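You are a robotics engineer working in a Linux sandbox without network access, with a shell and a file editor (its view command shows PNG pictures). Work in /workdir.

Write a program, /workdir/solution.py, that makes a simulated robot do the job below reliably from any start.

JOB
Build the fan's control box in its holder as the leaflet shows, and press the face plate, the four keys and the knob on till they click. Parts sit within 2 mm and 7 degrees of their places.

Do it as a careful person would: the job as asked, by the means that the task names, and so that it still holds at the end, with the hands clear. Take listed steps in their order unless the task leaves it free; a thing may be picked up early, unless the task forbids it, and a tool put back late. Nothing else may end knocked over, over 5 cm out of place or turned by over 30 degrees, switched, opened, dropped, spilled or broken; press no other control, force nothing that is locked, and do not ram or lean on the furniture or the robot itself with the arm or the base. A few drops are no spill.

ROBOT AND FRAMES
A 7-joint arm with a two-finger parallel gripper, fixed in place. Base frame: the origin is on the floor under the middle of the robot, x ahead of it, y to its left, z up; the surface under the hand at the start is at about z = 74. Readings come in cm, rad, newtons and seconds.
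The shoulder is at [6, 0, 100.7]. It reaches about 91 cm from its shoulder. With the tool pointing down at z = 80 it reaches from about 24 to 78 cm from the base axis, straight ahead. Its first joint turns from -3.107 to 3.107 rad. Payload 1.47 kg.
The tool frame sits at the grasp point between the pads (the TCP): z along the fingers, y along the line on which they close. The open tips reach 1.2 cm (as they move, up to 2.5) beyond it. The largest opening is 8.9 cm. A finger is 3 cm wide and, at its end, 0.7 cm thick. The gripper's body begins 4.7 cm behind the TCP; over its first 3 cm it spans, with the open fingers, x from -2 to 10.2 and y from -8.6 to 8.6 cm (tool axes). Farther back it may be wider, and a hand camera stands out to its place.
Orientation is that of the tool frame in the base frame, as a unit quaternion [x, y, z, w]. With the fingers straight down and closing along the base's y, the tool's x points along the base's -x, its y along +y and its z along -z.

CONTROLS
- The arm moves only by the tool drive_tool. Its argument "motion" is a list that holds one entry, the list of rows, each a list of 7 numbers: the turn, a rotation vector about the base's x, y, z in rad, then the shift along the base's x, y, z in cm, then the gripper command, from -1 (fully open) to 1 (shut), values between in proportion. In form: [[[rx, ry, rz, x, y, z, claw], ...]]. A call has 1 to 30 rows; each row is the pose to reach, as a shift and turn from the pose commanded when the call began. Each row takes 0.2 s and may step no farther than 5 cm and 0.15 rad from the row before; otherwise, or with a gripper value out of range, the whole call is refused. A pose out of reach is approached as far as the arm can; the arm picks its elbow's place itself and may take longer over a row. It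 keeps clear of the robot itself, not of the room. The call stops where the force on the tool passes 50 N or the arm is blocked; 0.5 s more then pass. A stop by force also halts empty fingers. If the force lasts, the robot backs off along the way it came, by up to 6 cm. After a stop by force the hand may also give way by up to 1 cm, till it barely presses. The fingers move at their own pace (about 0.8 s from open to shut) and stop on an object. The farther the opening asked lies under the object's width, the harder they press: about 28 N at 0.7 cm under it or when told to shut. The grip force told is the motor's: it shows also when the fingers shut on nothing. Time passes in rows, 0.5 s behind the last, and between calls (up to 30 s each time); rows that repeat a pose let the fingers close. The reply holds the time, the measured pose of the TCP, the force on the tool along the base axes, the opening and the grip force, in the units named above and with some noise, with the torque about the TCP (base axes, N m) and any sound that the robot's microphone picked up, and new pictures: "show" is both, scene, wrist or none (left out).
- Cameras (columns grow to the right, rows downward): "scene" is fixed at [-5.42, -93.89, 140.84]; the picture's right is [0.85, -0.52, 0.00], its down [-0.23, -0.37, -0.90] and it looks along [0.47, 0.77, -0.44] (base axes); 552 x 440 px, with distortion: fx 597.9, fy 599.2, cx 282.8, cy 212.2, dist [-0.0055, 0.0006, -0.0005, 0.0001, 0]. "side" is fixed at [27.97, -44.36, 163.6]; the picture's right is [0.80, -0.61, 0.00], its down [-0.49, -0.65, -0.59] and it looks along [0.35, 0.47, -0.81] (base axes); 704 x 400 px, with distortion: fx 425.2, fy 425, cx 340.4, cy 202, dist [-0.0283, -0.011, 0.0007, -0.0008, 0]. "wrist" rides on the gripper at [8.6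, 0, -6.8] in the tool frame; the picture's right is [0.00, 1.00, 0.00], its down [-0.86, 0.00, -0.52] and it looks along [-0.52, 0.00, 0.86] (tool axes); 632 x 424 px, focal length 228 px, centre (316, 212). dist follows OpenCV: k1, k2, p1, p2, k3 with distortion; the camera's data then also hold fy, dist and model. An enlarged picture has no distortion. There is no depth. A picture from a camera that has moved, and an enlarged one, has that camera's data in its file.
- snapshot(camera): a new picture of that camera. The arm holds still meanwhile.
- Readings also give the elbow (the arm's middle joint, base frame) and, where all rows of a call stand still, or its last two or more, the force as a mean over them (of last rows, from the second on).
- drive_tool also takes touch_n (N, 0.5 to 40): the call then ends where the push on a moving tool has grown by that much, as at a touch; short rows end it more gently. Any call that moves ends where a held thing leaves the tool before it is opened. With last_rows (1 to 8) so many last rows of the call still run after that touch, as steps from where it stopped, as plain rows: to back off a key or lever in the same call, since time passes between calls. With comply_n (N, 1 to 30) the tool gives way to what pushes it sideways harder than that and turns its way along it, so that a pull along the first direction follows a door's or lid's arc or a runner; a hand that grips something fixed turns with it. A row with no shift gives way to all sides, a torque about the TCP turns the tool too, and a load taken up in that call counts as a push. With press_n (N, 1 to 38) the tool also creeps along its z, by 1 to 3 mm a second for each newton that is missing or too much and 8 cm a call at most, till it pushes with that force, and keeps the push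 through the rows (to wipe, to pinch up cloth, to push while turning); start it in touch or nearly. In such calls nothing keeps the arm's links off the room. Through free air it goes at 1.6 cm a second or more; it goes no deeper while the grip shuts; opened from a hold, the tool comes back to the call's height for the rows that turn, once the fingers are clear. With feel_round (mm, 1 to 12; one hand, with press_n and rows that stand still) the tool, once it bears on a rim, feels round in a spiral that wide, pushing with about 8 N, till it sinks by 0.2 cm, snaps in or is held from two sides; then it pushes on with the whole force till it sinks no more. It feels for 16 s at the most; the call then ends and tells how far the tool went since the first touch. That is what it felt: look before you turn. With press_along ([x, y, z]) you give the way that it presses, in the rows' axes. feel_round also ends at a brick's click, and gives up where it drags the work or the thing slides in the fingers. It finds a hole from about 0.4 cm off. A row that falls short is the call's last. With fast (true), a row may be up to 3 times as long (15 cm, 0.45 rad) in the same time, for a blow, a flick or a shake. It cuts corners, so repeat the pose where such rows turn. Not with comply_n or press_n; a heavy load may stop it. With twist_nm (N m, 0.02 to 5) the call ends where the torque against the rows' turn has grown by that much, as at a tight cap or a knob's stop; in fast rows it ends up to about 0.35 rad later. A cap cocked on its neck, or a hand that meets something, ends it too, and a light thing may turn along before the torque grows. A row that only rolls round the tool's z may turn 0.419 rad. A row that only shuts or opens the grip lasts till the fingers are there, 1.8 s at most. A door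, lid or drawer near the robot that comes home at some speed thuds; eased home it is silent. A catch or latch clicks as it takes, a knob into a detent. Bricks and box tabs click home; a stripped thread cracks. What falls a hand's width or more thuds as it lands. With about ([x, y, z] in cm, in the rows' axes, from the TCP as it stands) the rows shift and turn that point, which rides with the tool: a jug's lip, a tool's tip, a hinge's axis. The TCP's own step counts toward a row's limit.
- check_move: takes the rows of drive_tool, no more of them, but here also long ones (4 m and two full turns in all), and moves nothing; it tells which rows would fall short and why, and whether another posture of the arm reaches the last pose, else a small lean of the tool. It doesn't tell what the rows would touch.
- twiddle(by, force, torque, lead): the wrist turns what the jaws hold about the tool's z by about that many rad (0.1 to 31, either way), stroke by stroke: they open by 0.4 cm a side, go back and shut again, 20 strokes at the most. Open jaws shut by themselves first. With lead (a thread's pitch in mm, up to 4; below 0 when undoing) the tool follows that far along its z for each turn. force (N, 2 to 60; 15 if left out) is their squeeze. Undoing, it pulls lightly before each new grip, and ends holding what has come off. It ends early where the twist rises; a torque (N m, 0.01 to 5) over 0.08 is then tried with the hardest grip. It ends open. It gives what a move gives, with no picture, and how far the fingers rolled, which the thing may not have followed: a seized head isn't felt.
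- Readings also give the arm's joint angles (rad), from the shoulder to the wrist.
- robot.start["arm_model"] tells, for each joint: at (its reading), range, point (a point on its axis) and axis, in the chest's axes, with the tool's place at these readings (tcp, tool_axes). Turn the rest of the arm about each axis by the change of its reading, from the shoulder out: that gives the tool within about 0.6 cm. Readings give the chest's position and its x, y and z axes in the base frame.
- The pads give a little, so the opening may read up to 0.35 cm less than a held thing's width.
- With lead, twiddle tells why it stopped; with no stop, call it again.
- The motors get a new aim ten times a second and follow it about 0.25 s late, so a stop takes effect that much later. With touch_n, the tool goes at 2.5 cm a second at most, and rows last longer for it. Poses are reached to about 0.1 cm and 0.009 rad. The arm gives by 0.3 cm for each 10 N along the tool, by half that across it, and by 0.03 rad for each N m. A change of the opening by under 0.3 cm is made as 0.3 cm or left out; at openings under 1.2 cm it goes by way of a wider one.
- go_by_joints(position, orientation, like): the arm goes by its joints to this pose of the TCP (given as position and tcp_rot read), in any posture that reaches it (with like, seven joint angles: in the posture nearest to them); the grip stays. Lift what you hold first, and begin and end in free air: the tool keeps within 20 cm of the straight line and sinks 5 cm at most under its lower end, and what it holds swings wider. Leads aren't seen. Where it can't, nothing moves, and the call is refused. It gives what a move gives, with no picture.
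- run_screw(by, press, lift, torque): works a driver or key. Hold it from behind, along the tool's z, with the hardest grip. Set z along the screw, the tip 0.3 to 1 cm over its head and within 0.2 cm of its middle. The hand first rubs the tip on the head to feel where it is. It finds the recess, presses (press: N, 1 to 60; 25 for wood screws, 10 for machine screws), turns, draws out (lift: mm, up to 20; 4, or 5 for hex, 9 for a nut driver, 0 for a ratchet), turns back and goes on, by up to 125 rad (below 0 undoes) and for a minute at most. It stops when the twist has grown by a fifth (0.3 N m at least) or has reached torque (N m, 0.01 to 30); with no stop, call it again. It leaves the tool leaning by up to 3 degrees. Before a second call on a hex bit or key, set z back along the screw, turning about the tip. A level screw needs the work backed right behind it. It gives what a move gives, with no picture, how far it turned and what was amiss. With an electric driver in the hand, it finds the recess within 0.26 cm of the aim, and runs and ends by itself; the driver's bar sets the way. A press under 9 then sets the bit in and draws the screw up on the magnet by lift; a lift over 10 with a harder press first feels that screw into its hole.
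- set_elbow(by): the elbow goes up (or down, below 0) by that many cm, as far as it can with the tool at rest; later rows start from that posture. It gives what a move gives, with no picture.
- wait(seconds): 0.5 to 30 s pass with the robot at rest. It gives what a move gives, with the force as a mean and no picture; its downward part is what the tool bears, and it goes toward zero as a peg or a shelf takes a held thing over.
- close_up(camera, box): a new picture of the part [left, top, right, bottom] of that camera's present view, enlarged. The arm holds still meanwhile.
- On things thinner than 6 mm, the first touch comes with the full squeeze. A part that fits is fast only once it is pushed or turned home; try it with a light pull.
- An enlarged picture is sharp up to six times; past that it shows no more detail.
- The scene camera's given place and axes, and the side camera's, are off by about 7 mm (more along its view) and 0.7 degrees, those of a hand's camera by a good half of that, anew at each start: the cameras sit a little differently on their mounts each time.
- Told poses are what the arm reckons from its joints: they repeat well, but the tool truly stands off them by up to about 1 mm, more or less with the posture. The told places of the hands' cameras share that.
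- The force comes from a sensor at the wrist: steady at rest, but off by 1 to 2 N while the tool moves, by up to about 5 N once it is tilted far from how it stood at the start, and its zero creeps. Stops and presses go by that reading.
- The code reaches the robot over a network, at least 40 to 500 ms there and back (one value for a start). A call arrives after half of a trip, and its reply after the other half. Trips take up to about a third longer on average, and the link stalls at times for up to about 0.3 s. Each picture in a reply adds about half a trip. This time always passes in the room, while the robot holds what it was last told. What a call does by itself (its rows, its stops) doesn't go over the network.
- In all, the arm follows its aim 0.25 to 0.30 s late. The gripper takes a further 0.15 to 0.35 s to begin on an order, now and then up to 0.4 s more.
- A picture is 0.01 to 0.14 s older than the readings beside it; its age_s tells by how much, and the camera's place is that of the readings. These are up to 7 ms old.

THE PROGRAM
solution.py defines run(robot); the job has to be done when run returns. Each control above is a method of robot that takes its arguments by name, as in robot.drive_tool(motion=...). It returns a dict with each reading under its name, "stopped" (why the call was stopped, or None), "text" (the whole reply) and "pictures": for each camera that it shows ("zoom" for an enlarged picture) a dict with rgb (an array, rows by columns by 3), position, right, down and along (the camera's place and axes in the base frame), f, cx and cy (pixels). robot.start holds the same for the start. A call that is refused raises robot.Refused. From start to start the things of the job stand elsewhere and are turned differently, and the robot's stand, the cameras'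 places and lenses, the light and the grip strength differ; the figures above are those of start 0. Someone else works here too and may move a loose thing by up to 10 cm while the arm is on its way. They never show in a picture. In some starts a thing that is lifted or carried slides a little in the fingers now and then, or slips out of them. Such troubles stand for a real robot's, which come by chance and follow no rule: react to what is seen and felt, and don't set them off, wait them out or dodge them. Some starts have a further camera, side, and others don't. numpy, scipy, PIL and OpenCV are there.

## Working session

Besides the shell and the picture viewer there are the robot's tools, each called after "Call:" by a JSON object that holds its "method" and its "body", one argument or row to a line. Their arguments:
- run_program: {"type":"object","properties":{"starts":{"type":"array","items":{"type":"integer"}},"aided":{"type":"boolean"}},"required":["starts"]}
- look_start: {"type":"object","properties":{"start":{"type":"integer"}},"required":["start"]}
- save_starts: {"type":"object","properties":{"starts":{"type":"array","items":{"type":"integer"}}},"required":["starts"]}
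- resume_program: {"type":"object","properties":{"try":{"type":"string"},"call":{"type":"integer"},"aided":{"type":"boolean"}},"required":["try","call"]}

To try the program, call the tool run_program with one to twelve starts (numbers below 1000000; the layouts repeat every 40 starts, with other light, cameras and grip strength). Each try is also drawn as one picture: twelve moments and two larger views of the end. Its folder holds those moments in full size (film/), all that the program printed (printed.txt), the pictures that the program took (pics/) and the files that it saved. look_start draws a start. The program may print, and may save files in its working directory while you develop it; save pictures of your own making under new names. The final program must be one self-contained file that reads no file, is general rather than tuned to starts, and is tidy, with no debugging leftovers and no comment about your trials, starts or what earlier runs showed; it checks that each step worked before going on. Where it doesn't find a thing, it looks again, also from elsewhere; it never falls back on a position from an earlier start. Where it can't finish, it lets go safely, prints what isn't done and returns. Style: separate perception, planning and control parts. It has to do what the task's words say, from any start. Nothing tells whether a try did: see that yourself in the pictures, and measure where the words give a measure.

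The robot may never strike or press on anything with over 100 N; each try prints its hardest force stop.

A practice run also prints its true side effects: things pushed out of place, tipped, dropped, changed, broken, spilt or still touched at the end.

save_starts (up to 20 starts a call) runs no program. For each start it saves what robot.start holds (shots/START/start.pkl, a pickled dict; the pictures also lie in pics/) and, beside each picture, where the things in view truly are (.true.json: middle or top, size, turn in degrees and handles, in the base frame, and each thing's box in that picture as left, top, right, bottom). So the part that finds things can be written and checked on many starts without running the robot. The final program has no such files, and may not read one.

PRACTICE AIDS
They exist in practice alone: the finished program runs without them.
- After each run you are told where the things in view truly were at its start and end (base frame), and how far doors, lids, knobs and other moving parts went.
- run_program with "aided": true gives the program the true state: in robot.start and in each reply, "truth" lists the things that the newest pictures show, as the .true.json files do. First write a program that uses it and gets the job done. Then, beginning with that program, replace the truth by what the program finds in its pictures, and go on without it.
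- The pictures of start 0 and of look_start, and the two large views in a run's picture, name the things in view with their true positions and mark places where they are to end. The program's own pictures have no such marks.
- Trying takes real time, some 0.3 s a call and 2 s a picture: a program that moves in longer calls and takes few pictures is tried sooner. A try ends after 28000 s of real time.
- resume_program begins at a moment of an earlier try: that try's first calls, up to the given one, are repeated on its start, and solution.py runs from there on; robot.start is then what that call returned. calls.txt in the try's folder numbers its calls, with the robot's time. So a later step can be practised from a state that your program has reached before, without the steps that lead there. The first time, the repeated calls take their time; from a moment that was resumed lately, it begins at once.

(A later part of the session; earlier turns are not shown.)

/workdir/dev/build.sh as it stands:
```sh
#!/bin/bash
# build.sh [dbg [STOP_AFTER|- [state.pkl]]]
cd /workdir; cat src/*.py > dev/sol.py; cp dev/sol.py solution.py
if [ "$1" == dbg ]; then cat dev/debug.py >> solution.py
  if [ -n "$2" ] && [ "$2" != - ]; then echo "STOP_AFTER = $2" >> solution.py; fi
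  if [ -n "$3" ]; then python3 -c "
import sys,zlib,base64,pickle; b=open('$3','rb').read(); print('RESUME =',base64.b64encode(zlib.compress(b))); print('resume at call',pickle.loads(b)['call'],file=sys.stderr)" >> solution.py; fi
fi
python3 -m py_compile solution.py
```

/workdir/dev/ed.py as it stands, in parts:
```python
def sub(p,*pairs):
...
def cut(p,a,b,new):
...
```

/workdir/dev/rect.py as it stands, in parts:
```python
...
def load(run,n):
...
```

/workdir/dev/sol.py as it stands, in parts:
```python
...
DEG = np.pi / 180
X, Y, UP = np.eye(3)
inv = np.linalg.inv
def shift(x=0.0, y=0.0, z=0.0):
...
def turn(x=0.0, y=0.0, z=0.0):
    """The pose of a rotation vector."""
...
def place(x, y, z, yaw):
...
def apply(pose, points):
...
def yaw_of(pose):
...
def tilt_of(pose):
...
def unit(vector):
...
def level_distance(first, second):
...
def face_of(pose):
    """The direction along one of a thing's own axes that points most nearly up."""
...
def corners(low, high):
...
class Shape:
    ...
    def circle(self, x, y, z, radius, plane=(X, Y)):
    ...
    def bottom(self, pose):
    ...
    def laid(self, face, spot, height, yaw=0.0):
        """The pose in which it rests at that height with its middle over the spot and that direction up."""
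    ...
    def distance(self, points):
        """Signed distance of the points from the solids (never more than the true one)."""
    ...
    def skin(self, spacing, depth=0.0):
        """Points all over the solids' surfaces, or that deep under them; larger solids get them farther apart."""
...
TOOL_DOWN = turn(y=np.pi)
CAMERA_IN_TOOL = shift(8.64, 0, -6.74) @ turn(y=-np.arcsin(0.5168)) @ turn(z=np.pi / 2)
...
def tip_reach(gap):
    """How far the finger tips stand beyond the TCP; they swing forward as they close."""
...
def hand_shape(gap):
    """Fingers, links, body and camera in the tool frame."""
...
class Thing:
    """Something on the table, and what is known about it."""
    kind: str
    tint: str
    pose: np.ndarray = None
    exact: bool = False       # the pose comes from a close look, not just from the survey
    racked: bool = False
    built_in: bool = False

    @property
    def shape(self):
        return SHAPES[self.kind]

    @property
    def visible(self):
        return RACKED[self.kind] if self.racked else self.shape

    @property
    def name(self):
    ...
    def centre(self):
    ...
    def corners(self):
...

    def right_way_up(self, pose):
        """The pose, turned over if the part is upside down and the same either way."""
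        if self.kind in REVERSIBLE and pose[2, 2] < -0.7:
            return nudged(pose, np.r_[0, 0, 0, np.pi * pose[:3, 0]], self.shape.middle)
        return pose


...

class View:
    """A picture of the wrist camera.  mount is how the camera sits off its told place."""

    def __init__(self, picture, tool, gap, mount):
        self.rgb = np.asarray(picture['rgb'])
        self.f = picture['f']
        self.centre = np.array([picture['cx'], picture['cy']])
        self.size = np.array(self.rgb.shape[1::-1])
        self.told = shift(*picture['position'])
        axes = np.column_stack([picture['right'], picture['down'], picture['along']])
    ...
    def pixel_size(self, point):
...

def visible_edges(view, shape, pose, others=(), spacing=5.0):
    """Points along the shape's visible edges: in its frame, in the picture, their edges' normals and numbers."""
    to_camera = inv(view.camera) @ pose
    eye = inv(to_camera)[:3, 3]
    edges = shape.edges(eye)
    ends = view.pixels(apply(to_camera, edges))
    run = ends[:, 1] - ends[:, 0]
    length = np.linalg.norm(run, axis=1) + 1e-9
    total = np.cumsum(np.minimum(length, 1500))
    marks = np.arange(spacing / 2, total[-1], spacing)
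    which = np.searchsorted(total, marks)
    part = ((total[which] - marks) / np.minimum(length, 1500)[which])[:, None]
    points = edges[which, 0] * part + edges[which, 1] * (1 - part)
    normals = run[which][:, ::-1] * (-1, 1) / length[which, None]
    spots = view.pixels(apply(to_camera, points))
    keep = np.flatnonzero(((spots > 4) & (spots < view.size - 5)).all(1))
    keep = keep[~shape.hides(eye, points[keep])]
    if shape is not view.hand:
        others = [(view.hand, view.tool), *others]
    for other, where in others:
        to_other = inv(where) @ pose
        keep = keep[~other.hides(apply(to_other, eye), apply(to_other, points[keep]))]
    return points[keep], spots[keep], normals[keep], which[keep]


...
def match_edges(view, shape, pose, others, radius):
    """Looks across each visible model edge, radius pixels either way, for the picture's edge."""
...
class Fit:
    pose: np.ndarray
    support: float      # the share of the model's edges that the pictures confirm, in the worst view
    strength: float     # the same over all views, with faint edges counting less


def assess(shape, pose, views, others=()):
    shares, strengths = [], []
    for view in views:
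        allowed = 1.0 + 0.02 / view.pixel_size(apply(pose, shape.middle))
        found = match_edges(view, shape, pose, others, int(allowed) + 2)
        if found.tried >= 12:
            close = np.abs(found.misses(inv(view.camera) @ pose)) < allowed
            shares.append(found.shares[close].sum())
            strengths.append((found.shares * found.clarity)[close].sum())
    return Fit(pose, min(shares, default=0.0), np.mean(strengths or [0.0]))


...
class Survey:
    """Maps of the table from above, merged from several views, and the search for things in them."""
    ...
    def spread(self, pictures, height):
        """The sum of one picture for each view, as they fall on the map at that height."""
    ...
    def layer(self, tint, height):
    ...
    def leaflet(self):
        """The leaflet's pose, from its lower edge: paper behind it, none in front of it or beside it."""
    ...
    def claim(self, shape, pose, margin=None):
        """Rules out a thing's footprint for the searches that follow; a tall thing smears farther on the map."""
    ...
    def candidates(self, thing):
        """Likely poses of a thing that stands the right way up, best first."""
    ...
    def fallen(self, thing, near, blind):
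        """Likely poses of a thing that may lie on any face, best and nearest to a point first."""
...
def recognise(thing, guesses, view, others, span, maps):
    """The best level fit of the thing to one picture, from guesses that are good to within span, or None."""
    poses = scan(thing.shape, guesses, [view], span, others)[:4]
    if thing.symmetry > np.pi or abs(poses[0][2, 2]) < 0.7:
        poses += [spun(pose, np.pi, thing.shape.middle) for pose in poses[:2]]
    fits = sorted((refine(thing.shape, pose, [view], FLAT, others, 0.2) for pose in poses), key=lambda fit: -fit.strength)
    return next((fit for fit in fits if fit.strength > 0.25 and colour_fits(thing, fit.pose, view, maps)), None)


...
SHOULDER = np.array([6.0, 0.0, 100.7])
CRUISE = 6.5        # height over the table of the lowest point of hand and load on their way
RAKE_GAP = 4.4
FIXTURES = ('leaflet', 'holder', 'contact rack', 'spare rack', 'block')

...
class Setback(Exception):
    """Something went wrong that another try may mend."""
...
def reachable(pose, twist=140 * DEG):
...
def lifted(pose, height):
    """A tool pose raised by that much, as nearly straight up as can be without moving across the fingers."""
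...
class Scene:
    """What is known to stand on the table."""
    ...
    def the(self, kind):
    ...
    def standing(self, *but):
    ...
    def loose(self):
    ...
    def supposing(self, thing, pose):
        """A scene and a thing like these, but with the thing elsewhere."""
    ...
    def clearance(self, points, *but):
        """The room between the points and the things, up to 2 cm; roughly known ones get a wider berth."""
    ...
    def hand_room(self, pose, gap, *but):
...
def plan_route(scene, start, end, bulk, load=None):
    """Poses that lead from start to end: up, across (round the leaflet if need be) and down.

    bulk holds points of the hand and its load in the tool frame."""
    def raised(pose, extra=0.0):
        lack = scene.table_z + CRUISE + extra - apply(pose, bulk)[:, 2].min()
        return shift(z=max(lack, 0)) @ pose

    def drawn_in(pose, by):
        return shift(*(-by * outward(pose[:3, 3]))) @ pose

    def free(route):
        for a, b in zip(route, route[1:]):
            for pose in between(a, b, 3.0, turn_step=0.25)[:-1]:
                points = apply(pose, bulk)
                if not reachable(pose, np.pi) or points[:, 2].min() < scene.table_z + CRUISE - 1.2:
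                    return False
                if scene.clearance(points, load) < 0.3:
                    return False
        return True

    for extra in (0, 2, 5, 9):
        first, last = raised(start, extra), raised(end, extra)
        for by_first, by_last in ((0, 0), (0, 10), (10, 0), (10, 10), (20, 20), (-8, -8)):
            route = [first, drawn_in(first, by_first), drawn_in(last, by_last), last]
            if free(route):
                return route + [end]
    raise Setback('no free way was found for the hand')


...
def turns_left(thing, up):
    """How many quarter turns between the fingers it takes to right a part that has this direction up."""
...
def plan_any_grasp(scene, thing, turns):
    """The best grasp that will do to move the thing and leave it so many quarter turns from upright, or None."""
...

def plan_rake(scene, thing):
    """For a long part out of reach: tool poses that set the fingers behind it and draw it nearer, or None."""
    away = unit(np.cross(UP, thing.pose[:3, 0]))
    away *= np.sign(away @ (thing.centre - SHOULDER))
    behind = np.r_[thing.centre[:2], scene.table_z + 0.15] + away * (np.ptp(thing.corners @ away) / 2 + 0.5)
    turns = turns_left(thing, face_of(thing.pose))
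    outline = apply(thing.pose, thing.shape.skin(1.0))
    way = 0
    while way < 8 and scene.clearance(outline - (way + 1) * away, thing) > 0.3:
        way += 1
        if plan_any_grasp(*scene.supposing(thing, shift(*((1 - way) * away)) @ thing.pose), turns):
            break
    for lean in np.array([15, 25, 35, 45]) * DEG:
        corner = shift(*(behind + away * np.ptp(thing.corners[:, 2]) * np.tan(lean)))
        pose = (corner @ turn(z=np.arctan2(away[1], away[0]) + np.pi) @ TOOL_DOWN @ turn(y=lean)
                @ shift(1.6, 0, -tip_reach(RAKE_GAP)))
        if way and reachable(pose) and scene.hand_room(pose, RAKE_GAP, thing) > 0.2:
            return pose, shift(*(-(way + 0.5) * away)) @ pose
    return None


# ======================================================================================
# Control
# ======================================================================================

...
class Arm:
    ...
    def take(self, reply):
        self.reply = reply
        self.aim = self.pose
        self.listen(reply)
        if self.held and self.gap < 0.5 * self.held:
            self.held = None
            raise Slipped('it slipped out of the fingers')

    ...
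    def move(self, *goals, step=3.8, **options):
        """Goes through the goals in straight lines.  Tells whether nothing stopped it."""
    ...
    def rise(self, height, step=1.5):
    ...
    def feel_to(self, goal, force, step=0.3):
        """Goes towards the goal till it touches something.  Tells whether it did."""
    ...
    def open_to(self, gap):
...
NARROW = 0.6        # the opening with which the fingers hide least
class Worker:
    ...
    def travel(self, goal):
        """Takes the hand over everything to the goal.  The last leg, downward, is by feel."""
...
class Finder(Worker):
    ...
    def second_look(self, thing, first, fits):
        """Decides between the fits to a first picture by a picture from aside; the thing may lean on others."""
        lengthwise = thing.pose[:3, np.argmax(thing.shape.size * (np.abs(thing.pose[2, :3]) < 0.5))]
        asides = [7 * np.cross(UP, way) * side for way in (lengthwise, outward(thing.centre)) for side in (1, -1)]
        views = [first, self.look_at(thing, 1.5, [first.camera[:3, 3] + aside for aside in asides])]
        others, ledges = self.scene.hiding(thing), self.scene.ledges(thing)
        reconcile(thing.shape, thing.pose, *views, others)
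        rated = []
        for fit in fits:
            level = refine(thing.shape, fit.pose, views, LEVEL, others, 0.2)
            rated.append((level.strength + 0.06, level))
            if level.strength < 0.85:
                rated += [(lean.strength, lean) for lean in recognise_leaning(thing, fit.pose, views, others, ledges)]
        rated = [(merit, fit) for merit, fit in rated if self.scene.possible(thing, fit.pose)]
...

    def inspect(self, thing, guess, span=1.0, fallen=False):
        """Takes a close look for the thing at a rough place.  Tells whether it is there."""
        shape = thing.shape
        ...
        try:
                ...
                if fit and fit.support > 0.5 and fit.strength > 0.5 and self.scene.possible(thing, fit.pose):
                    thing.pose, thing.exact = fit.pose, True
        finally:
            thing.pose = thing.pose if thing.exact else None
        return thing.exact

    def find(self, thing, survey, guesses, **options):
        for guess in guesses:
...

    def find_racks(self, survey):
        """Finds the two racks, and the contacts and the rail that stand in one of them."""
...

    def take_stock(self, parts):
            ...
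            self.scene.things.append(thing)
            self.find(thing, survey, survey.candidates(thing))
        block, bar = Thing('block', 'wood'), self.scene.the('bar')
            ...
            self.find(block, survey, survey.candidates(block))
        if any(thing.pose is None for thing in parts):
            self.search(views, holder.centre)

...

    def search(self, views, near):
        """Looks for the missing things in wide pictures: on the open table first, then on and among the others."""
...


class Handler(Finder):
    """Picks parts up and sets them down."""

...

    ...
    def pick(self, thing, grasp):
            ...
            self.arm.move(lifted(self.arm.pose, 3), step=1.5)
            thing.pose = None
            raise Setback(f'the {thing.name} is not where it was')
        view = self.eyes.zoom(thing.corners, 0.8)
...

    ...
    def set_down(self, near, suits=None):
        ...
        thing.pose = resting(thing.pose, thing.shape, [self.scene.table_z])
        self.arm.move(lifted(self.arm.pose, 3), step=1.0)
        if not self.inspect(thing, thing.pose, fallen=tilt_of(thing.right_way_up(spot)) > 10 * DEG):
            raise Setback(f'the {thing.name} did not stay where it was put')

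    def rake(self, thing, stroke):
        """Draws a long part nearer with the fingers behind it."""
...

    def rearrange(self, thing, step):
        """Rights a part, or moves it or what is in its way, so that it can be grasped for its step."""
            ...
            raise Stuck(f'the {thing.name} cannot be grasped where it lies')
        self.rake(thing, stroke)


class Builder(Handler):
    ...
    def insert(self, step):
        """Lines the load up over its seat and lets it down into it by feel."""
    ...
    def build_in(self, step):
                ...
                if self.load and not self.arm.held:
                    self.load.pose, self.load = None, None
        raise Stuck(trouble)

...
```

```bash
cd /workdir; cat dev/tplan.py | head -20; cat > dev/trake.py <<'EOF'
import sys,pickle; sys.path.insert(0,'dev')
from sol import *
np.set_printoptions(suppress=True,precision=2,linewidth=200)
st=pickle.load(open('runs/027_start7/state06.pkl','rb'))
sc=Scene(st['z']); sc.top=st['top']; sc.things=[Thing(**t) for t in st['things']]
for t in sc.things:
    if t.pose is not None and not t.built_in: print(t.name,t.pose[:3,3],round(yaw_of(t.pose)/DEG),t.exact)
thing=sc.the('bar'); scene=sc
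away = unit(np.cross(UP, thing.pose[:3, 0]))
away *= np.sign(away @ (thing.centre - SHOULDER))
behind = np.r_[thing.centre[:2], scene.table_z + 0.15] + away * (np.ptp(thing.corners @ away) / 2 + 0.5)
outline = apply(thing.pose, thing.shape.skin(1.0))
for way in range(8): print(way, scene.clearance(outline - (way + 1) * away, thing), plan_any_grasp(*scene.supposing(thing, shift(*(( - way) * away)) @ thing.pose), 0) is not None)
for lean in np.array([0,8,15, 25, 35, 45]) * DEG:
    corner = shift(*(behind + away * np.ptp(thing.corners[:, 2]) * np.tan(lean)))
    pose = (corner @ turn(z=np.arctan2(away[1], away[0]) + np.pi) @ TOOL_DOWN @ turn(y=lean) @ shift(1.6, 0, -tip_reach(RAKE_GAP)))
    pts=apply(pose,hand_shape(RAKE_GAP).body)
    print(lean/DEG, reachable(pose), scene.hand_room(pose, RAKE_GAP, thing), pts[:,2].min(), [(o.name,round(o.shape.distance(apply(inv(o.pose),pts)).min(),2)) for o in sc.standing(thing) if o.shape.distance(apply(inv(o.pose),pts)).min()<1])
EOF
python3 dev/trake.py
```

```text
from sol import *
import glob,json,sys,time
def truth(s):
    n={}
    for f in glob.glob(f'../shots/{s}/pics/*.true.json'):
        for t in json.load(open(f))['things']: n[(t['name'],tuple(t['centre']))]=t
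    return list(n.values())
def scene_of(s):
    sc=Scene(74); T=truth(s)
    for t in T:
        n=t['name']; k=next(k for k in ('stem','case','lamp','bar','rail','contact','timer','plate','key') if k in n)
        tint={'stem':'black','case':'cream','lamp':'orange','bar':'steel','rail':'yellow','contact':'orange','timer':'metal','plate':'grey'}.get(k) or n.split()[0]
        z=t['foot_top_z'][0]; sc.things.append(Thing(k,tint,place(*t['centre'][:2],74 if z<74.2 else z,t['yaw']*DEG),True))
    r=sc.the('rail').pose[:2,3]; h=r-(2.5,-30.3)
    for k,d,yaw in (('holder',(0,0),-90),('contact rack',(2.5,-25.5),-90),('spare rack',(-4,-25),-90),('block',(11.5,-8.7),-90),('leaflet',(23,1.5),-90)):
        sc.things.append(Thing(k,'wood',place(*(h+d),74,yaw*DEG),True))
    return sc
if __name__=='__main__':
  for s in map(int,sys.argv[1:]):
    sc=scene_of(s); out=[]; t0=time.time()
leaflet [81.   12.25 74.1 ] -88 False
holder [60.99  7.94 74.1 ] -90 True
contact rack [ 63.51 -17.61  74.1 ] -90 True
spare rack [ 56.99 -17.08  74.1 ] 90 True
contact [63.49 -9.11 74.48] -90 True
contact [ 63.5  -12.11  74.48] -90 True
contact [ 63.51 -15.11  74.48] -90 True
rail [ 63.52 -22.41  74.48] -90 True
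plate [65.15 34.02 74.1 ] -86 True
timer [50.76  5.01 74.1 ] -5 True
bar [78.69 -8.56 74.07] 86 True
knob [43.42  4.01 74.1 ] 0 True
blue key [51.81 -1.14 74.1 ] 8 True
yellow key [ 68.72 -29.76  74.1 ] 155 True
white key [70.92  4.18 74.1 ] 24 True
red key [39.38 -7.42 74.1 ] 44 True
lamp [ 69.36 -19.53  74.1 ] 1 True
block [72.7  -0.57 74.15] 90 True
0 1.9434357229980463 False
1 2.0 False
2 1.7343638828283614 True
3 0.7496259218993281 True
4 -0.1560125652830221 True
5 -0.1560012442726032 True
6 -0.1559899232621701 True
7 0.05190437658725833 True
0.0 False -2.414502936290969 74.25378193097268 [('leaflet', np.float64(-1.91))]
8.0 False -2.419078158107858 74.25378193097268 [('leaflet', np.float64(-1.92))]
14.999999999999998 True -2.3298421587994085 74.25378193097268 [('leaflet', np.float64(-1.83))]
25.0 True -1.5748192082568429 74.25378193097268 [('leaflet', np.float64(-1.07))]
35.0 True -1.1911776226229482 74.25378193097268 [('leaflet', np.float64(-0.69))]
45.0 True -0.78560371415449 74.25378193097268 [('leaflet', np.float64(-0.29))]
```

```bash
cd /workdir; python3 - <<'EOF'
import pickle,glob,numpy as np,sys
sys.path.insert(0,'dev')
for f in sorted(glob.glob('runs/02[1-7]_start*/state00.pkl')):
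    st=pickle.load(open(f,'rb')); T={t['kind']:t['pose'] for t in st['things']}
    l,h=T['leaflet'],T['holder']
    print(f[5:16], np.round(h[:2,3],1), np.round(l[:2,3]-h[:2,3],1), round(np.degrees(np.arctan2(l[1,0],l[0,0])),1))
EOF
ls runs/027_start7/pics | head -30; ls shots/7/pics
```

```text
021_start2/ [56.  12.9] [22.  -6.4] -93.0
021_start5/ [61.   8.1] [22.7  0.2] -90.0
021_start6/ [61.  -2.1] [23.  -0.2] -90.0
021_start8/ [56.1 13. ] [22.7 -6.7] -90.0
021_start9/ [56.1  8. ] [22.9 -0. ] -90.0
024_start2/ [56.  12.9] [22.  -6.4] -93.0
025_start2/ [56.  12.9] [22.  -6.4] -93.0
026_start0/ [61.  8.] [22.5  1.5] -90.0
026_start10 [61.  -2.1] [23.  -0.2] -90.0
026_start4/ [61. -2.] [22.8 -0. ] -90.0
026_start6/ [61.1 -2. ] [22.9 -0.2] -90.0
026_start7/ [61.   7.9] [20.   4.3] -88.5
027_start11 [60.9 -1.9] [22.6 -7.1] -90.0
027_start15 [56. 23.] [22.7  5.8] -91.5
027_start5/ [61.   8.1] [22.7  0.2] -90.0
027_start6/ [61.  -2.1] [23.  -0.2] -90.0
027_start7/ [61.   7.9] [20.   4.3] -88.5
000_scene.json
000_scene.png
000_side.json
000_side.png
000_wrist.json
000_wrist.png
005_wrist.json
005_wrist.png
008_wrist.json
008_wrist.png
010_wrist.json
010_wrist.png
013_wrist.json
013_wrist.png
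015_wrist.json
015_wrist.png
018_wrist.json
018_wrist.png
020_wrist.json
020_wrist.png
023_wrist.json
023_wrist.png
025_wrist.json
025_wrist.png
028_zoom.json
028_zoom.png
031_zoom.json
031_zoom.png
034_zoom.json
034_zoom.png
000_scene.json
000_scene.png
000_scene.true.json
000_side.json
000_side.png
000_side.true.json
000_wrist.json
000_wrist.png
000_wrist.true.json
```

```bash
cd /workdir; cat dev/mont.py | head -20; python3 dev/mont.py 027_start7 2 1.0 20 23 25 18
```

```text
import sys
from PIL import Image, ImageDraw
def mont(fs,out,cols=2,scale=1.0):
    ims=[Image.open(f).convert('RGB') for f in fs]
    w,h=int(ims[0].width*scale),int(ims[0].height*scale)
    M=Image.new('RGB',(w*cols,h*((len(ims)+cols-1)//cols)))
    for i,(im,f) in enumerate(zip(ims,fs)):
        im=im.resize((w,h),Image.LANCZOS); ImageDraw.Draw(im).text((4,4),f.split('/')[-1],fill=(255,0,0)); M.paste(im,((i%cols)*w,(i//cols)*h))
    M.save(out)
if __name__=='__main__':
    import glob
    run,cols,scale=sys.argv[1],int(sys.argv[2]),float(sys.argv[3])
    d=glob.glob(f'/workdir/runs/{run}*/pics')[0]
    fs=[sorted(glob.glob(f'{d}/{int(n):03d}_*.png'))[-1] for n in sys.argv[4:]]
    mont(fs,'/workdir/v/m.png',cols,scale)
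```

View /workdir/v/m.png

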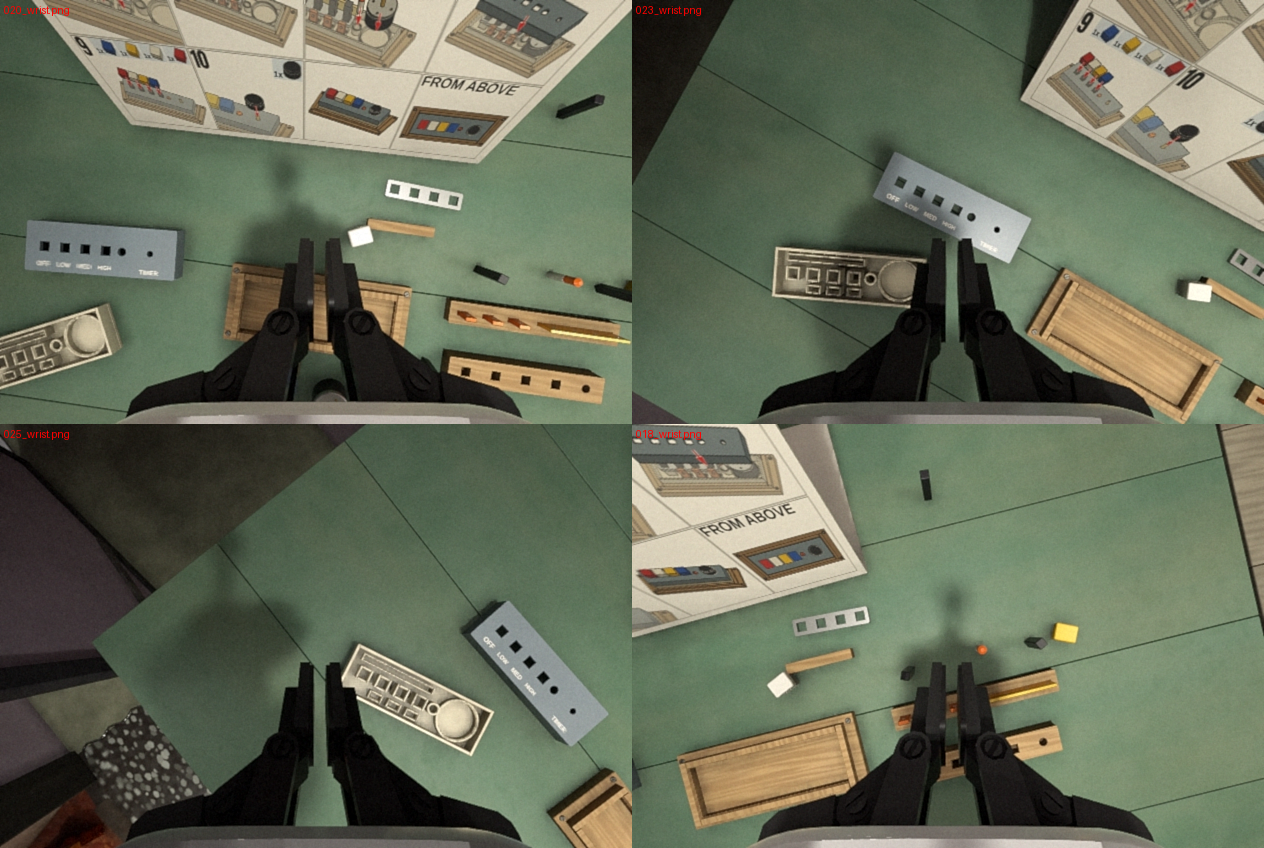

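```bash
cd /workdir; cat dev/tsv.py; cat > dev/tleaf.py <<'EOF'
import sys,pickle,json,glob; sys.path.insert(0,'dev')
from sol import *
from PIL import Image
def load(run):
    st=pickle.load(open(f'runs/{run}/state00.pkl','rb')); views=[]
    for f in sorted(glob.glob(f'runs/{run}/pics/0[0-2]*_wrist.json'))[1:10]:
        d=json.load(open(f)); d['rgb']=np.array(Image.open(f[:-5]+'.png').convert('RGB'))
        v=View(d,np.eye(4),0.6,st['mount']); v.tool=v.told@inv(CAMERA_IN_TOOL); views.append(v)
    return st,views
if __name__=='__main__':
  ims=[]
  for run in sys.argv[1:]:
    st,views=load(run); sv=Survey(views,st['table'],st['z'])
    w=sv.spread(sv.weights,0)+1e-3
    rgb=np.dstack([sv.spread([v.rgb[...,k]*ww for v,ww in zip(views,sv.weights)],0)/w for k in range(3)]).clip(0,255).astype(np.uint8).copy()
    pap=np.dstack([sv.layer('paper',0)*255]*3).clip(0,255).astype(np.uint8).copy()
    l=sv.leaflet(); print(run,l[:2,3],yaw_of(l)/DEG)
    for im in (rgb,pap):
        p=apply(l,[(-21.5,0,0),(21.5,0,0)]); q=[(int((a[1]+64)*4),int((a[0]-16)*4)) for a in p]
        for c in q: cv2.circle(im,c,2,(255,0,0),-1)
    ims.append(np.hstack([rgb[200:,100:500],pap[200:,100:500]]))
  Image.fromarray(cv2.resize(np.vstack(ims),None,fx=1.5,fy=1.5)).save('v/m.png')
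EOF
python3 dev/tleaf.py 027_start7 027_start15 021_start2 027_start11
```

```text
from show import *
def survey_views(d,first=None,n=9):
    st=pickle.load(open(d+'/state00.pkl','rb'))
    ids=[int(l.split()[0]) for l in open(d+'/calls.txt') if 'snapshot' in l]
    ids=[i for i in ids if first is None or i>=first][:n]; V=[]
    for i in ids:
        v=getview(d,i,np.eye(4),.6,st['mount']); t=inv(getattr(survey_views,'cit',CAMERA_IN_TOOL)); v.tool=v.told@t; V.append(v)
    return V,st
if __name__=='__main__':
    d=rundir(sys.argv[1]); V,st=survey_views(d); T=[Thing(**t) for t in st['things']]
    s=Survey(V,st['table'],st['z'],T[0].pose)
    rgb=np.dstack([s.spread([v.rgb[...,k]*w for v,w in zip(V,s.weights)],1.0)/(s.spread(s.weights,1.0)+.01) for k in range(3)])
    rgb=rgb*(.6+.4*s.free[...,None])
    lay=np.dstack([s.layer('yellow',1.3),s.layer('yellow',1.3)*.5+s.layer('black',2.2),s.layer('black',2.2)])*255
    im=np.vstack([rgb[::-1,::-1],lay[::-1,::-1]]).clip(0,255).astype('u1')
    cv2.imwrite('/workdir/v/m.png',cv2.resize(im,None,fx=1.7,fy=1.7)[:,:,::-1])
    print([(round(a,2),p[:2,3].tolist()) for a,p in s.posts(12)]); print([(round(a,2),p[:2,3].tolist()) for a,p in s.patches('yellow',1.3,2.2,None,5,.05)])
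027_start7 [81.   12.25] -88.5
027_start15 [78.75 28.75] -91.5
021_start2 [78.   6.5] -93.0
027_start11 [83.5 -9. ] -90.0
```

View /workdir/v/m.png

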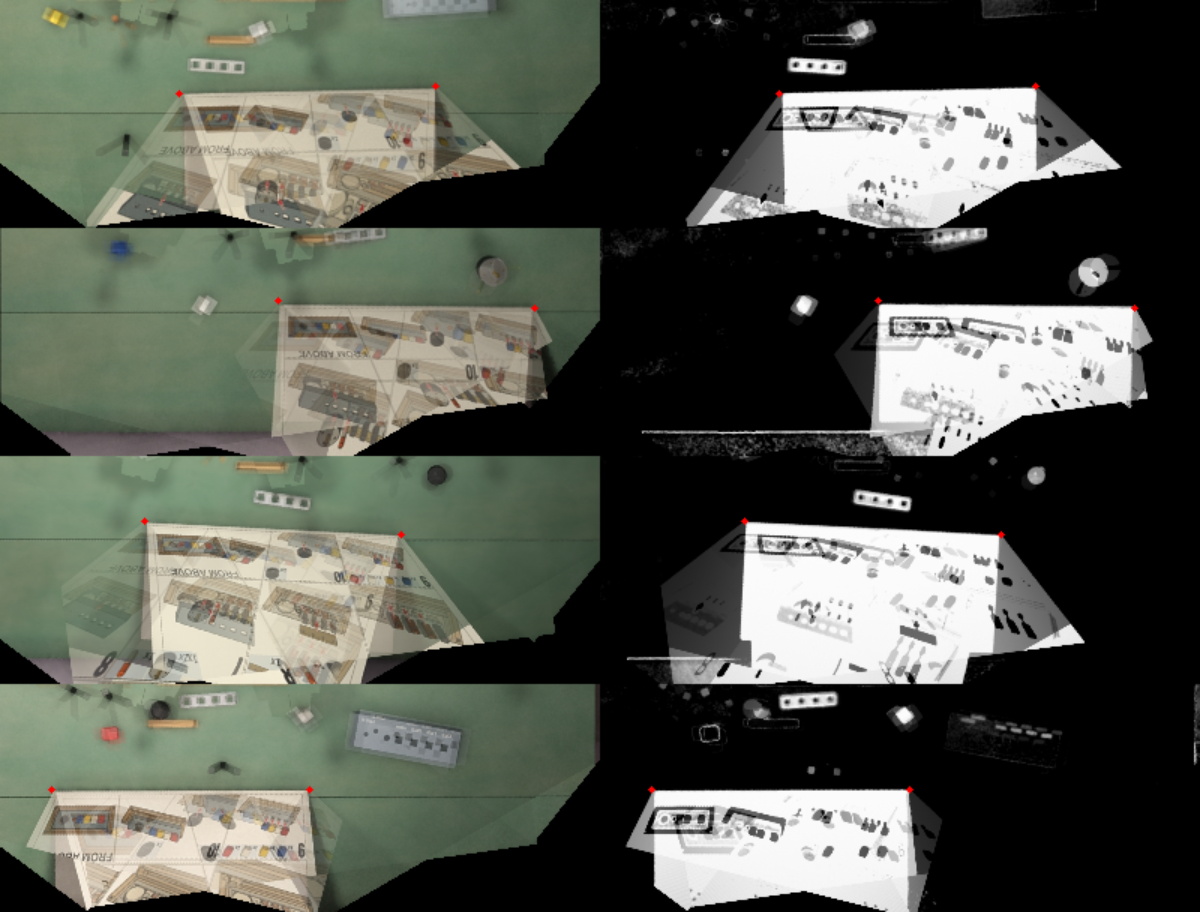

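```bash
cd /workdir; for r in 027_start5 027_start6 027_start7 027_start11 027_start15; do echo == $r; grep -B2 -A3 "SLIDE" runs/$r/log.txt | grep -E "SLIDE|TRUTH" | sed 's/  */ /g' | cut -c1-120; done
```

```text
== 027_start5
[83] TRUTH cream switch case off(tool) [-0.01 0.04 0.06] yaw -90.0 tilt 0
[83] SLIDE case [-0.09 0.03 -0.03] -0.4
[86] TRUTH cream switch case off(tool) [0.03 0. 0.09] yaw -90.0 tilt 0
[449] TRUTH grey face plate off(tool) [-0.06 -0.01 0.13] yaw -90.0 tilt 0
[449] SLIDE plate [0.12 0.04 0.01] 0.0
[452] TRUTH grey face plate off(tool) [-0.17 -0.02 0.15] yaw -90.0 tilt 0
== 027_start6
[111] TRUTH cream switch case off(tool) [0.09 0.08 0.09] yaw 22.0 tilt 90
[111] SLIDE case [0. 0. 0.07] 0.0
== 027_start7
[86] TRUTH cream switch case off(tool) [-0.02 0.01 0.17] yaw -90.0 tilt 0
[86] SLIDE case [ 0.02 -0.05 -0. ] -0.4
[89] TRUTH cream switch case off(tool) [-0.11 0.03 0.11] yaw -90.0 tilt 0
[310] TRUTH brass contact rail off(tool) [-0.11 0.09 0.13] yaw 90.0 tilt 2
[310] SLIDE rail [-0.03 0.01 0.35] -3.0
[313] TRUTH brass contact rail off(tool) [-0.02 0.02 -0.26] yaw 90.0 tilt 3
== 027_start11
[87] TRUTH cream switch case off(tool) [0.01 0.03 0.43] yaw -90.0 tilt 0
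[87] SLIDE case [0. 0.08 0.51] 0.4
[90] TRUTH cream switch case off(tool) [ 0.02 -0.02 -0.12] yaw -90.0 tilt 0
[111] TRUTH black key stem off(tool) [ 0.02 -0.06 0. ] yaw 90.0 tilt 0
[111] SLIDE stem [ 0.06 -0.04 0.09] -0.1
[114] TRUTH black key stem off(tool) [-0.07 0.02 -0.02] yaw 90.0 tilt 0
[227] TRUTH steel latch bar off(tool) [-0.11 -0.08 -0.07] yaw 90.0 tilt 0
[227] SLIDE bar [ 0.02 -0.1 -0.06] 0.2
[230] TRUTH steel latch bar off(tool) [-0.05 0.06 -0.04] yaw 90.0 tilt 1
[346] TRUTH brass contact rail off(tool) [-0.07 -0.06 -0.07] yaw 90.0 tilt 2
[346] SLIDE rail [-0. -0.05 0.23] -2.4
[349] TRUTH brass contact rail off(tool) [-0.06 0.09 -0.34] yaw 89.0 tilt 3
[462] TRUTH grey face plate off(tool) [-0.04 0.04 -0.06] yaw -90.0 tilt 0
[462] SLIDE plate [ 0.07 -0.03 0.01] 0.1
[465] TRUTH grey face plate off(tool) [-0.1 0.04 -0.05] yaw -90.0 tilt 0
== 027_start15
[752] TRUTH yellow push key off(tool) [-0.18 0.02 -0.17] yaw 89.0 tilt 35
[752] SLIDE key [-0.19 0. -0.17] -2.5
```

```bash
cd /workdir; cp -r src dev/src_v4; cat dev/ed.py; python3 - <<'EOF'
import sys; sys.path.insert(0,'dev')
from ed import *
sub('src/20_fitting.py',
'''    strength: float     # the same over all views, with faint edges counting less

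''','''    strength: float     # the same over all views, with faint edges counting less
    detail: float       # the length of the edges that there are to see

    @property
    def merit(self):
        """For choosing between poses: one that shows fewer edges fits more easily."""
        return self.strength + 0.15 * np.log(self.detail)

''',
'''    shares, strengths = [], []
    for view in views:
        allowed = 1.0 + 0.02 / view.pixel_size(apply(pose, shape.middle))
        found = match_edges(view, shape, pose, others, int(allowed) + 2)
''','''    shares, strengths, detail = [], [], 1.0
    for view in views:
        pixel = view.pixel_size(apply(pose, shape.middle))
        allowed = 1.0 + 0.02 / pixel
        found = match_edges(view, shape, pose, others, int(allowed) + 2)
        detail += found.tried * EDGE_SPACING * pixel / len(views)
''',
'np.mean(strengths or [0.0]))','np.mean(strengths or [0.0]), detail)',
'others=(), spacing=5.0):','others=(), spacing=EDGE_SPACING):',
'''class View:
''','''EDGE_SPACING = 5.0      # pixels between the points at which an edge is looked for


class View:
''')
sub('src/50_control.py','''        if self.held and self.gap < 0.5 * self.held:''','''        if self.held and (self.gap < 0.5 * self.held or 'left the tool' in (reply['stopped'] or '')):''')
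sub('src/10_geometry.py','''    built_in: bool = False

''','''    built_in: bool = False
    lost_at: tuple = ()       # the poses at which it went missing

''','''    def right_way_up(self, pose):''','''    def lose(self, pose):
        self.pose, self.lost_at = None, (*self.lost_at, pose)

    def right_way_up(self, pose):''')
sub('src/40_planning.py','for extra in (0, 2, 5, 9):','for extra in (0, 2, 5, 9, 14):','RAKE_GAP = 4.4\n','')
s=open('src/40_planning.py').read()
s=s[:s.index('def plan_rake')]+'''def plan_rake(scene, thing):
    """For a long part out of reach: an opening, and tool poses that draw it nearer from behind; or None."""
    along = unit(thing.pose[:3, 0] * (1, 1, 0))
    away = np.cross(UP, along)
    away *= np.sign(away @ (thing.centre - SHOULDER))
    turns = turns_left(thing, face_of(thing.pose))
    outline = apply(thing.pose, thing.shape.skin(1.0))
    way = 0
    while way < 8 and scene.clearance(outline - (way + 1) * away, thing) > 0.3:
        way += 1
        if plan_any_grasp(*scene.supposing(thing, shift(*((1 - way) * away)) @ thing.pose), turns):
            break
    hands = ((4.4, 180), (0.0, 90), (0.0, -90))
    for aside, (gap, twist), lean in product((0, 1, -1, 2, -2, 3, -3), hands, (15, 25, 35, 45)):
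        pose = turn(*(lean * DEG * np.cross(away, UP))) @ turn(z=np.arctan2(away[1], away[0]) + twist * DEG) @ TOOL_DOWN
        points = apply(pose, hand_shape(gap).body)
        height = scene.table_z + 0.12 - points[:, 2].min()
        depth = (outline @ away).max() + 0.4 - (points[points[:, 2] + height < outline[:, 2].max() + 0.2] @ away).min()
        pose = shift(*((thing.centre @ along + aside) * along + depth * away + height * UP)) @ pose
        end = shift(*(-(way + 0.4) * away)) @ pose
        if way and reachable(pose) and min(scene.hand_room(at, gap, thing) for at in (pose, end)) > 0.1:
            return gap, pose, end
    return None
'''
open('src/40_planning.py','w').write(s)

sub('src/60_job.py',
'''            rated.append((level.strength + 0.06, level))
            if level.strength < 0.85:
                rated += [(lean.strength, lean) for''','''            rated.append((level.merit + 0.06, level))
            if level.strength < 0.85:
                rated += [(lean.merit, lean) for''',
'''        """Takes a close look for the thing at a rough place.  Tells whether it is there."""''',
'''        """Takes a close look for the thing at a rough place.  Tells how surely it is there, from 0 to 1."""''',
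'key=lambda fit: -fit.strength)','key=lambda fit: -fit.merit)',
'''                    thing.pose, thing.exact = fit.pose, True
        finally:
            thing.pose = thing.pose if thing.exact else None
        return thing.exact
''','''                    thing.pose, thing.exact = fit.pose, True
                    return fit.strength
            return 0.0
        finally:
            thing.pose = thing.pose if thing.exact else None
''')
cut('src/60_job.py','    def find(self','    def find_racks','''    def find(self, thing, guesses, **options):
        """Looks at one guessed place after another till it is sure of the thing; else takes the likeliest."""
        found = []
        for guess in guesses:
            with suppress(Setback):
                if sureness := self.inspect(thing, guess, **options):
                    misled = sum(level_distance(pose[:3, 3], thing.pose[:3, 3]) < 1.5 for pose in thing.lost_at)
                    found.append((sureness - 0.1 * misled, thing.pose))
                    if found[-1][0] > 0.66:
                        break
        thing.pose, thing.exact = max(found, key=lambda entry: entry[0], default=(0, None))[1], bool(found)
        return thing.exact

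''')
cut('src/60_job.py','''            self.find(thing, survey, survey.candidates(thing))''','''        if any(thing.pose is None for thing in parts)''','''            if self.find(thing, survey.candidates(thing)):
                survey.claim(thing.shape, thing.pose)
        block, bar = Thing('block', 'wood'), self.scene.the('bar')
        self.scene.things.append(block)
        raised = bar.exact and bar.shape.bottom(bar.pose) > self.scene.table_z + 0.6
        if not self.find(block, survey.candidates(block)) and raised:
            block.pose = block.shape.laid(UP, bar.centre, self.scene.table_z, yaw_of(bar.pose))
''')
cut('src/60_job.py','    def search(self','class Handler','''    def leads(self, thing, survey, near):
        """Where a missing thing may be: where it was last, on the open table, or on and among the others."""
        yield from thing.lost_at[-1:]
        tried = []
        for in_the_open in (True, False):
            survey.free = survey.top.copy()
            for other in self.scene.standing(thing):
                if in_the_open or other.tint == thing.tint or other.kind == 'leaflet':
                    survey.claim(other.shape, other.pose, None if in_the_open and other.kind != 'leaflet' else 0.4)
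            for pose in survey.fallen(thing, near, 0.5 * in_the_open):
                if all(level_distance(pose[:3, 3], other[:3, 3]) > 0.8 for other in tried):
                    tried.append(pose)
                    yield pose

    def search(self, views, near):
        """Looks for the missing things, with the help of wide pictures."""
        survey = Survey(views, self.table, self.scene.table_z, self.scene.the('leaflet').pose)
        for thing in sorted(self.scene.loose(), key=lambda thing: -thing.radius):
            if thing.pose is None:
                self.find(thing, self.leads(thing, survey, near), span=1.4, fallen=True)


''')
sub('src/60_job.py',
'''            thing.pose = None
            raise Setback(f'the {thing.name} is not where it was')''','''            thing.lose(thing.pose)
            raise Setback(f'the {thing.name} is not where it was')''',
'''            thing.pose = None
            raise Setback(f'the {thing.name} is not in its place')''','''            thing.lose(thing.pose)
            raise Setback(f'the {thing.name} is not in its place')''',
'''                    self.load.pose, self.load = None, None''','''                    self.load.lose(self.arm.pose @ self.hold)
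                    self.load = None''',
'''        self.arm.move(lifted(self.arm.pose, 3), step=1.0)
''','''        self.arm.move(lifted(self.arm.pose, max(3, np.ptp(thing.corners[:, 2]) + 1)), step=1.0)
''')
cut('src/60_job.py','    def rake(self','    def rearrange','''    def rake(self, thing, gap, start, end):
        """Draws a long part nearer with the fingers behind it."""
        self.arm.open_to(gap)
        self.travel(start)
        self.arm.feel_to(end, 8, 0.4)
        guess = shift(*(self.arm.pose - start)[:3, 3]) @ thing.pose
        self.arm.move(shift(*(0.1 * (start - end)[:3, 3])) @ self.arm.pose)
        self.arm.rise(3)
        self.arm.open_to(NARROW)
        if not self.inspect(thing, guess, 1.8, tilt_of(guess) > 30 * DEG):
            raise Setback(f'the {thing.name} did not follow the fingers')

''')
sub('src/60_job.py','self.rake(thing, stroke)','self.rake(thing, *stroke)')
EOF
dev/build.sh; cat > dev/trake.py <<'EOF'
import sys,pickle; sys.path.insert(0,'dev')
from sol import *
np.set_printoptions(suppress=True,precision=2,linewidth=200)
st=pickle.load(open('runs/027_start7/state06.pkl','rb'))
sc=Scene(st['z']); sc.top=st['top']; sc.things=[Thing(**t) for t in st['things']]
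thing=sc.the('bar'); p0=thing.pose
for dx,dy in ((0,0),(-.5,0),(-.8,8),(-1,20),(0,-8),(3,-10)):
    thing.pose=shift(dx,dy)@p0
    r=plan_rake(sc,thing); print(dx,dy,plan_any_grasp(sc,thing,0) is not None, r and (r[0],r[1][:3,3],r[1][:3,2],r[1][:3,0],r[2][:3,3]))
EOF
python3 dev/trake.py
```

```text
def sub(p,*pairs):
    import glob
    p=glob.glob('/workdir/'+p+'*')[0]; s=open(p).read()
    for a,b in zip(pairs[::2],pairs[1::2]):
        assert a in s,(p,a); s=s.replace(a,b)
    open(p,'w').write(s)
def cut(p,a,b,new):
    import glob
    p=glob.glob('/workdir/'+p+'*')[0]; s=open(p).read(); i=s.index(a); j=s.index(b,i) if b else len(s)
    open(p,'w').write(s[:i]+new+s[j:])
0 0 False (0.0, array([ 80.  , -11.65,  76.78]), array([ 0.26, -0.02, -0.97]), array([-0.06, -1.  , -0.  ]), array([ 76.61, -11.43,  76.78]))
-0.5 0 False (0.0, array([79.3 , -8.63, 76.75]), array([ 0.42, -0.03, -0.91]), array([-0.06, -1.  , -0.  ]), array([75.9 , -8.41, 76.75]))
-0.8 8 False (0.0, array([79.39, -0.65, 76.78]), array([ 0.26, -0.02, -0.97]), array([-0.06, -1.  , -0.  ]), array([77.  , -0.5 , 76.78]))
-1 20 False (0.0, array([78.8 , 11.37, 76.75]), array([ 0.42, -0.03, -0.91]), array([-0.06, -1.  , -0.  ]), array([76.4 , 11.52, 76.75]))
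0 -8 False (4.4, array([ 81.09, -16.71,  76.92]), array([ 0.26, -0.02, -0.97]), array([ 0.96, -0.06,  0.26]), array([ 76.7 , -16.43,  76.92]))
3 -10 False (4.4, array([ 83.65, -18.68,  77.04]), array([ 0.42, -0.03, -0.91]), array([ 0.9 , -0.06,  0.42]), array([ 76.27, -18.21,  77.04]))
```

```bash
cd /workdir; dev/build.sh dbg; cat dev/ev.sh
```

```text
#!/bin/bash
# ev.sh RUNPREFIX : notable events per run
for d in /workdir/runs/$1*; do echo "== $(basename $d) $(grep STATE $d/log.txt | tail -1 | cut -d' ' -f2-)"
awk '/\] build_in /{step=$3" "$4" "$5} / ! |\] rearrange|\] search|\] second_look|\] rake|STOP|SEAT [a-z]* False|SLIDE|SHORT|= find False|= inspect False|= in_seat False|Traceback/{l=$0; sub(/time: .*chest axes: [^|]*\|/,"",l); print substr(l,1,100)" <"step">"}' $d/log.txt | head -${2:-40}
grep TRUTH $d/log.txt | sed 's/\[ */[/g' | awk '{s=$0; sub(/.*off\(tool\) \[/,"",s); split(s,a,/[] ]+/); if (a[1]^2+a[2]^2+a[3]^2>0.03 || $NF>2) print}'
done
```

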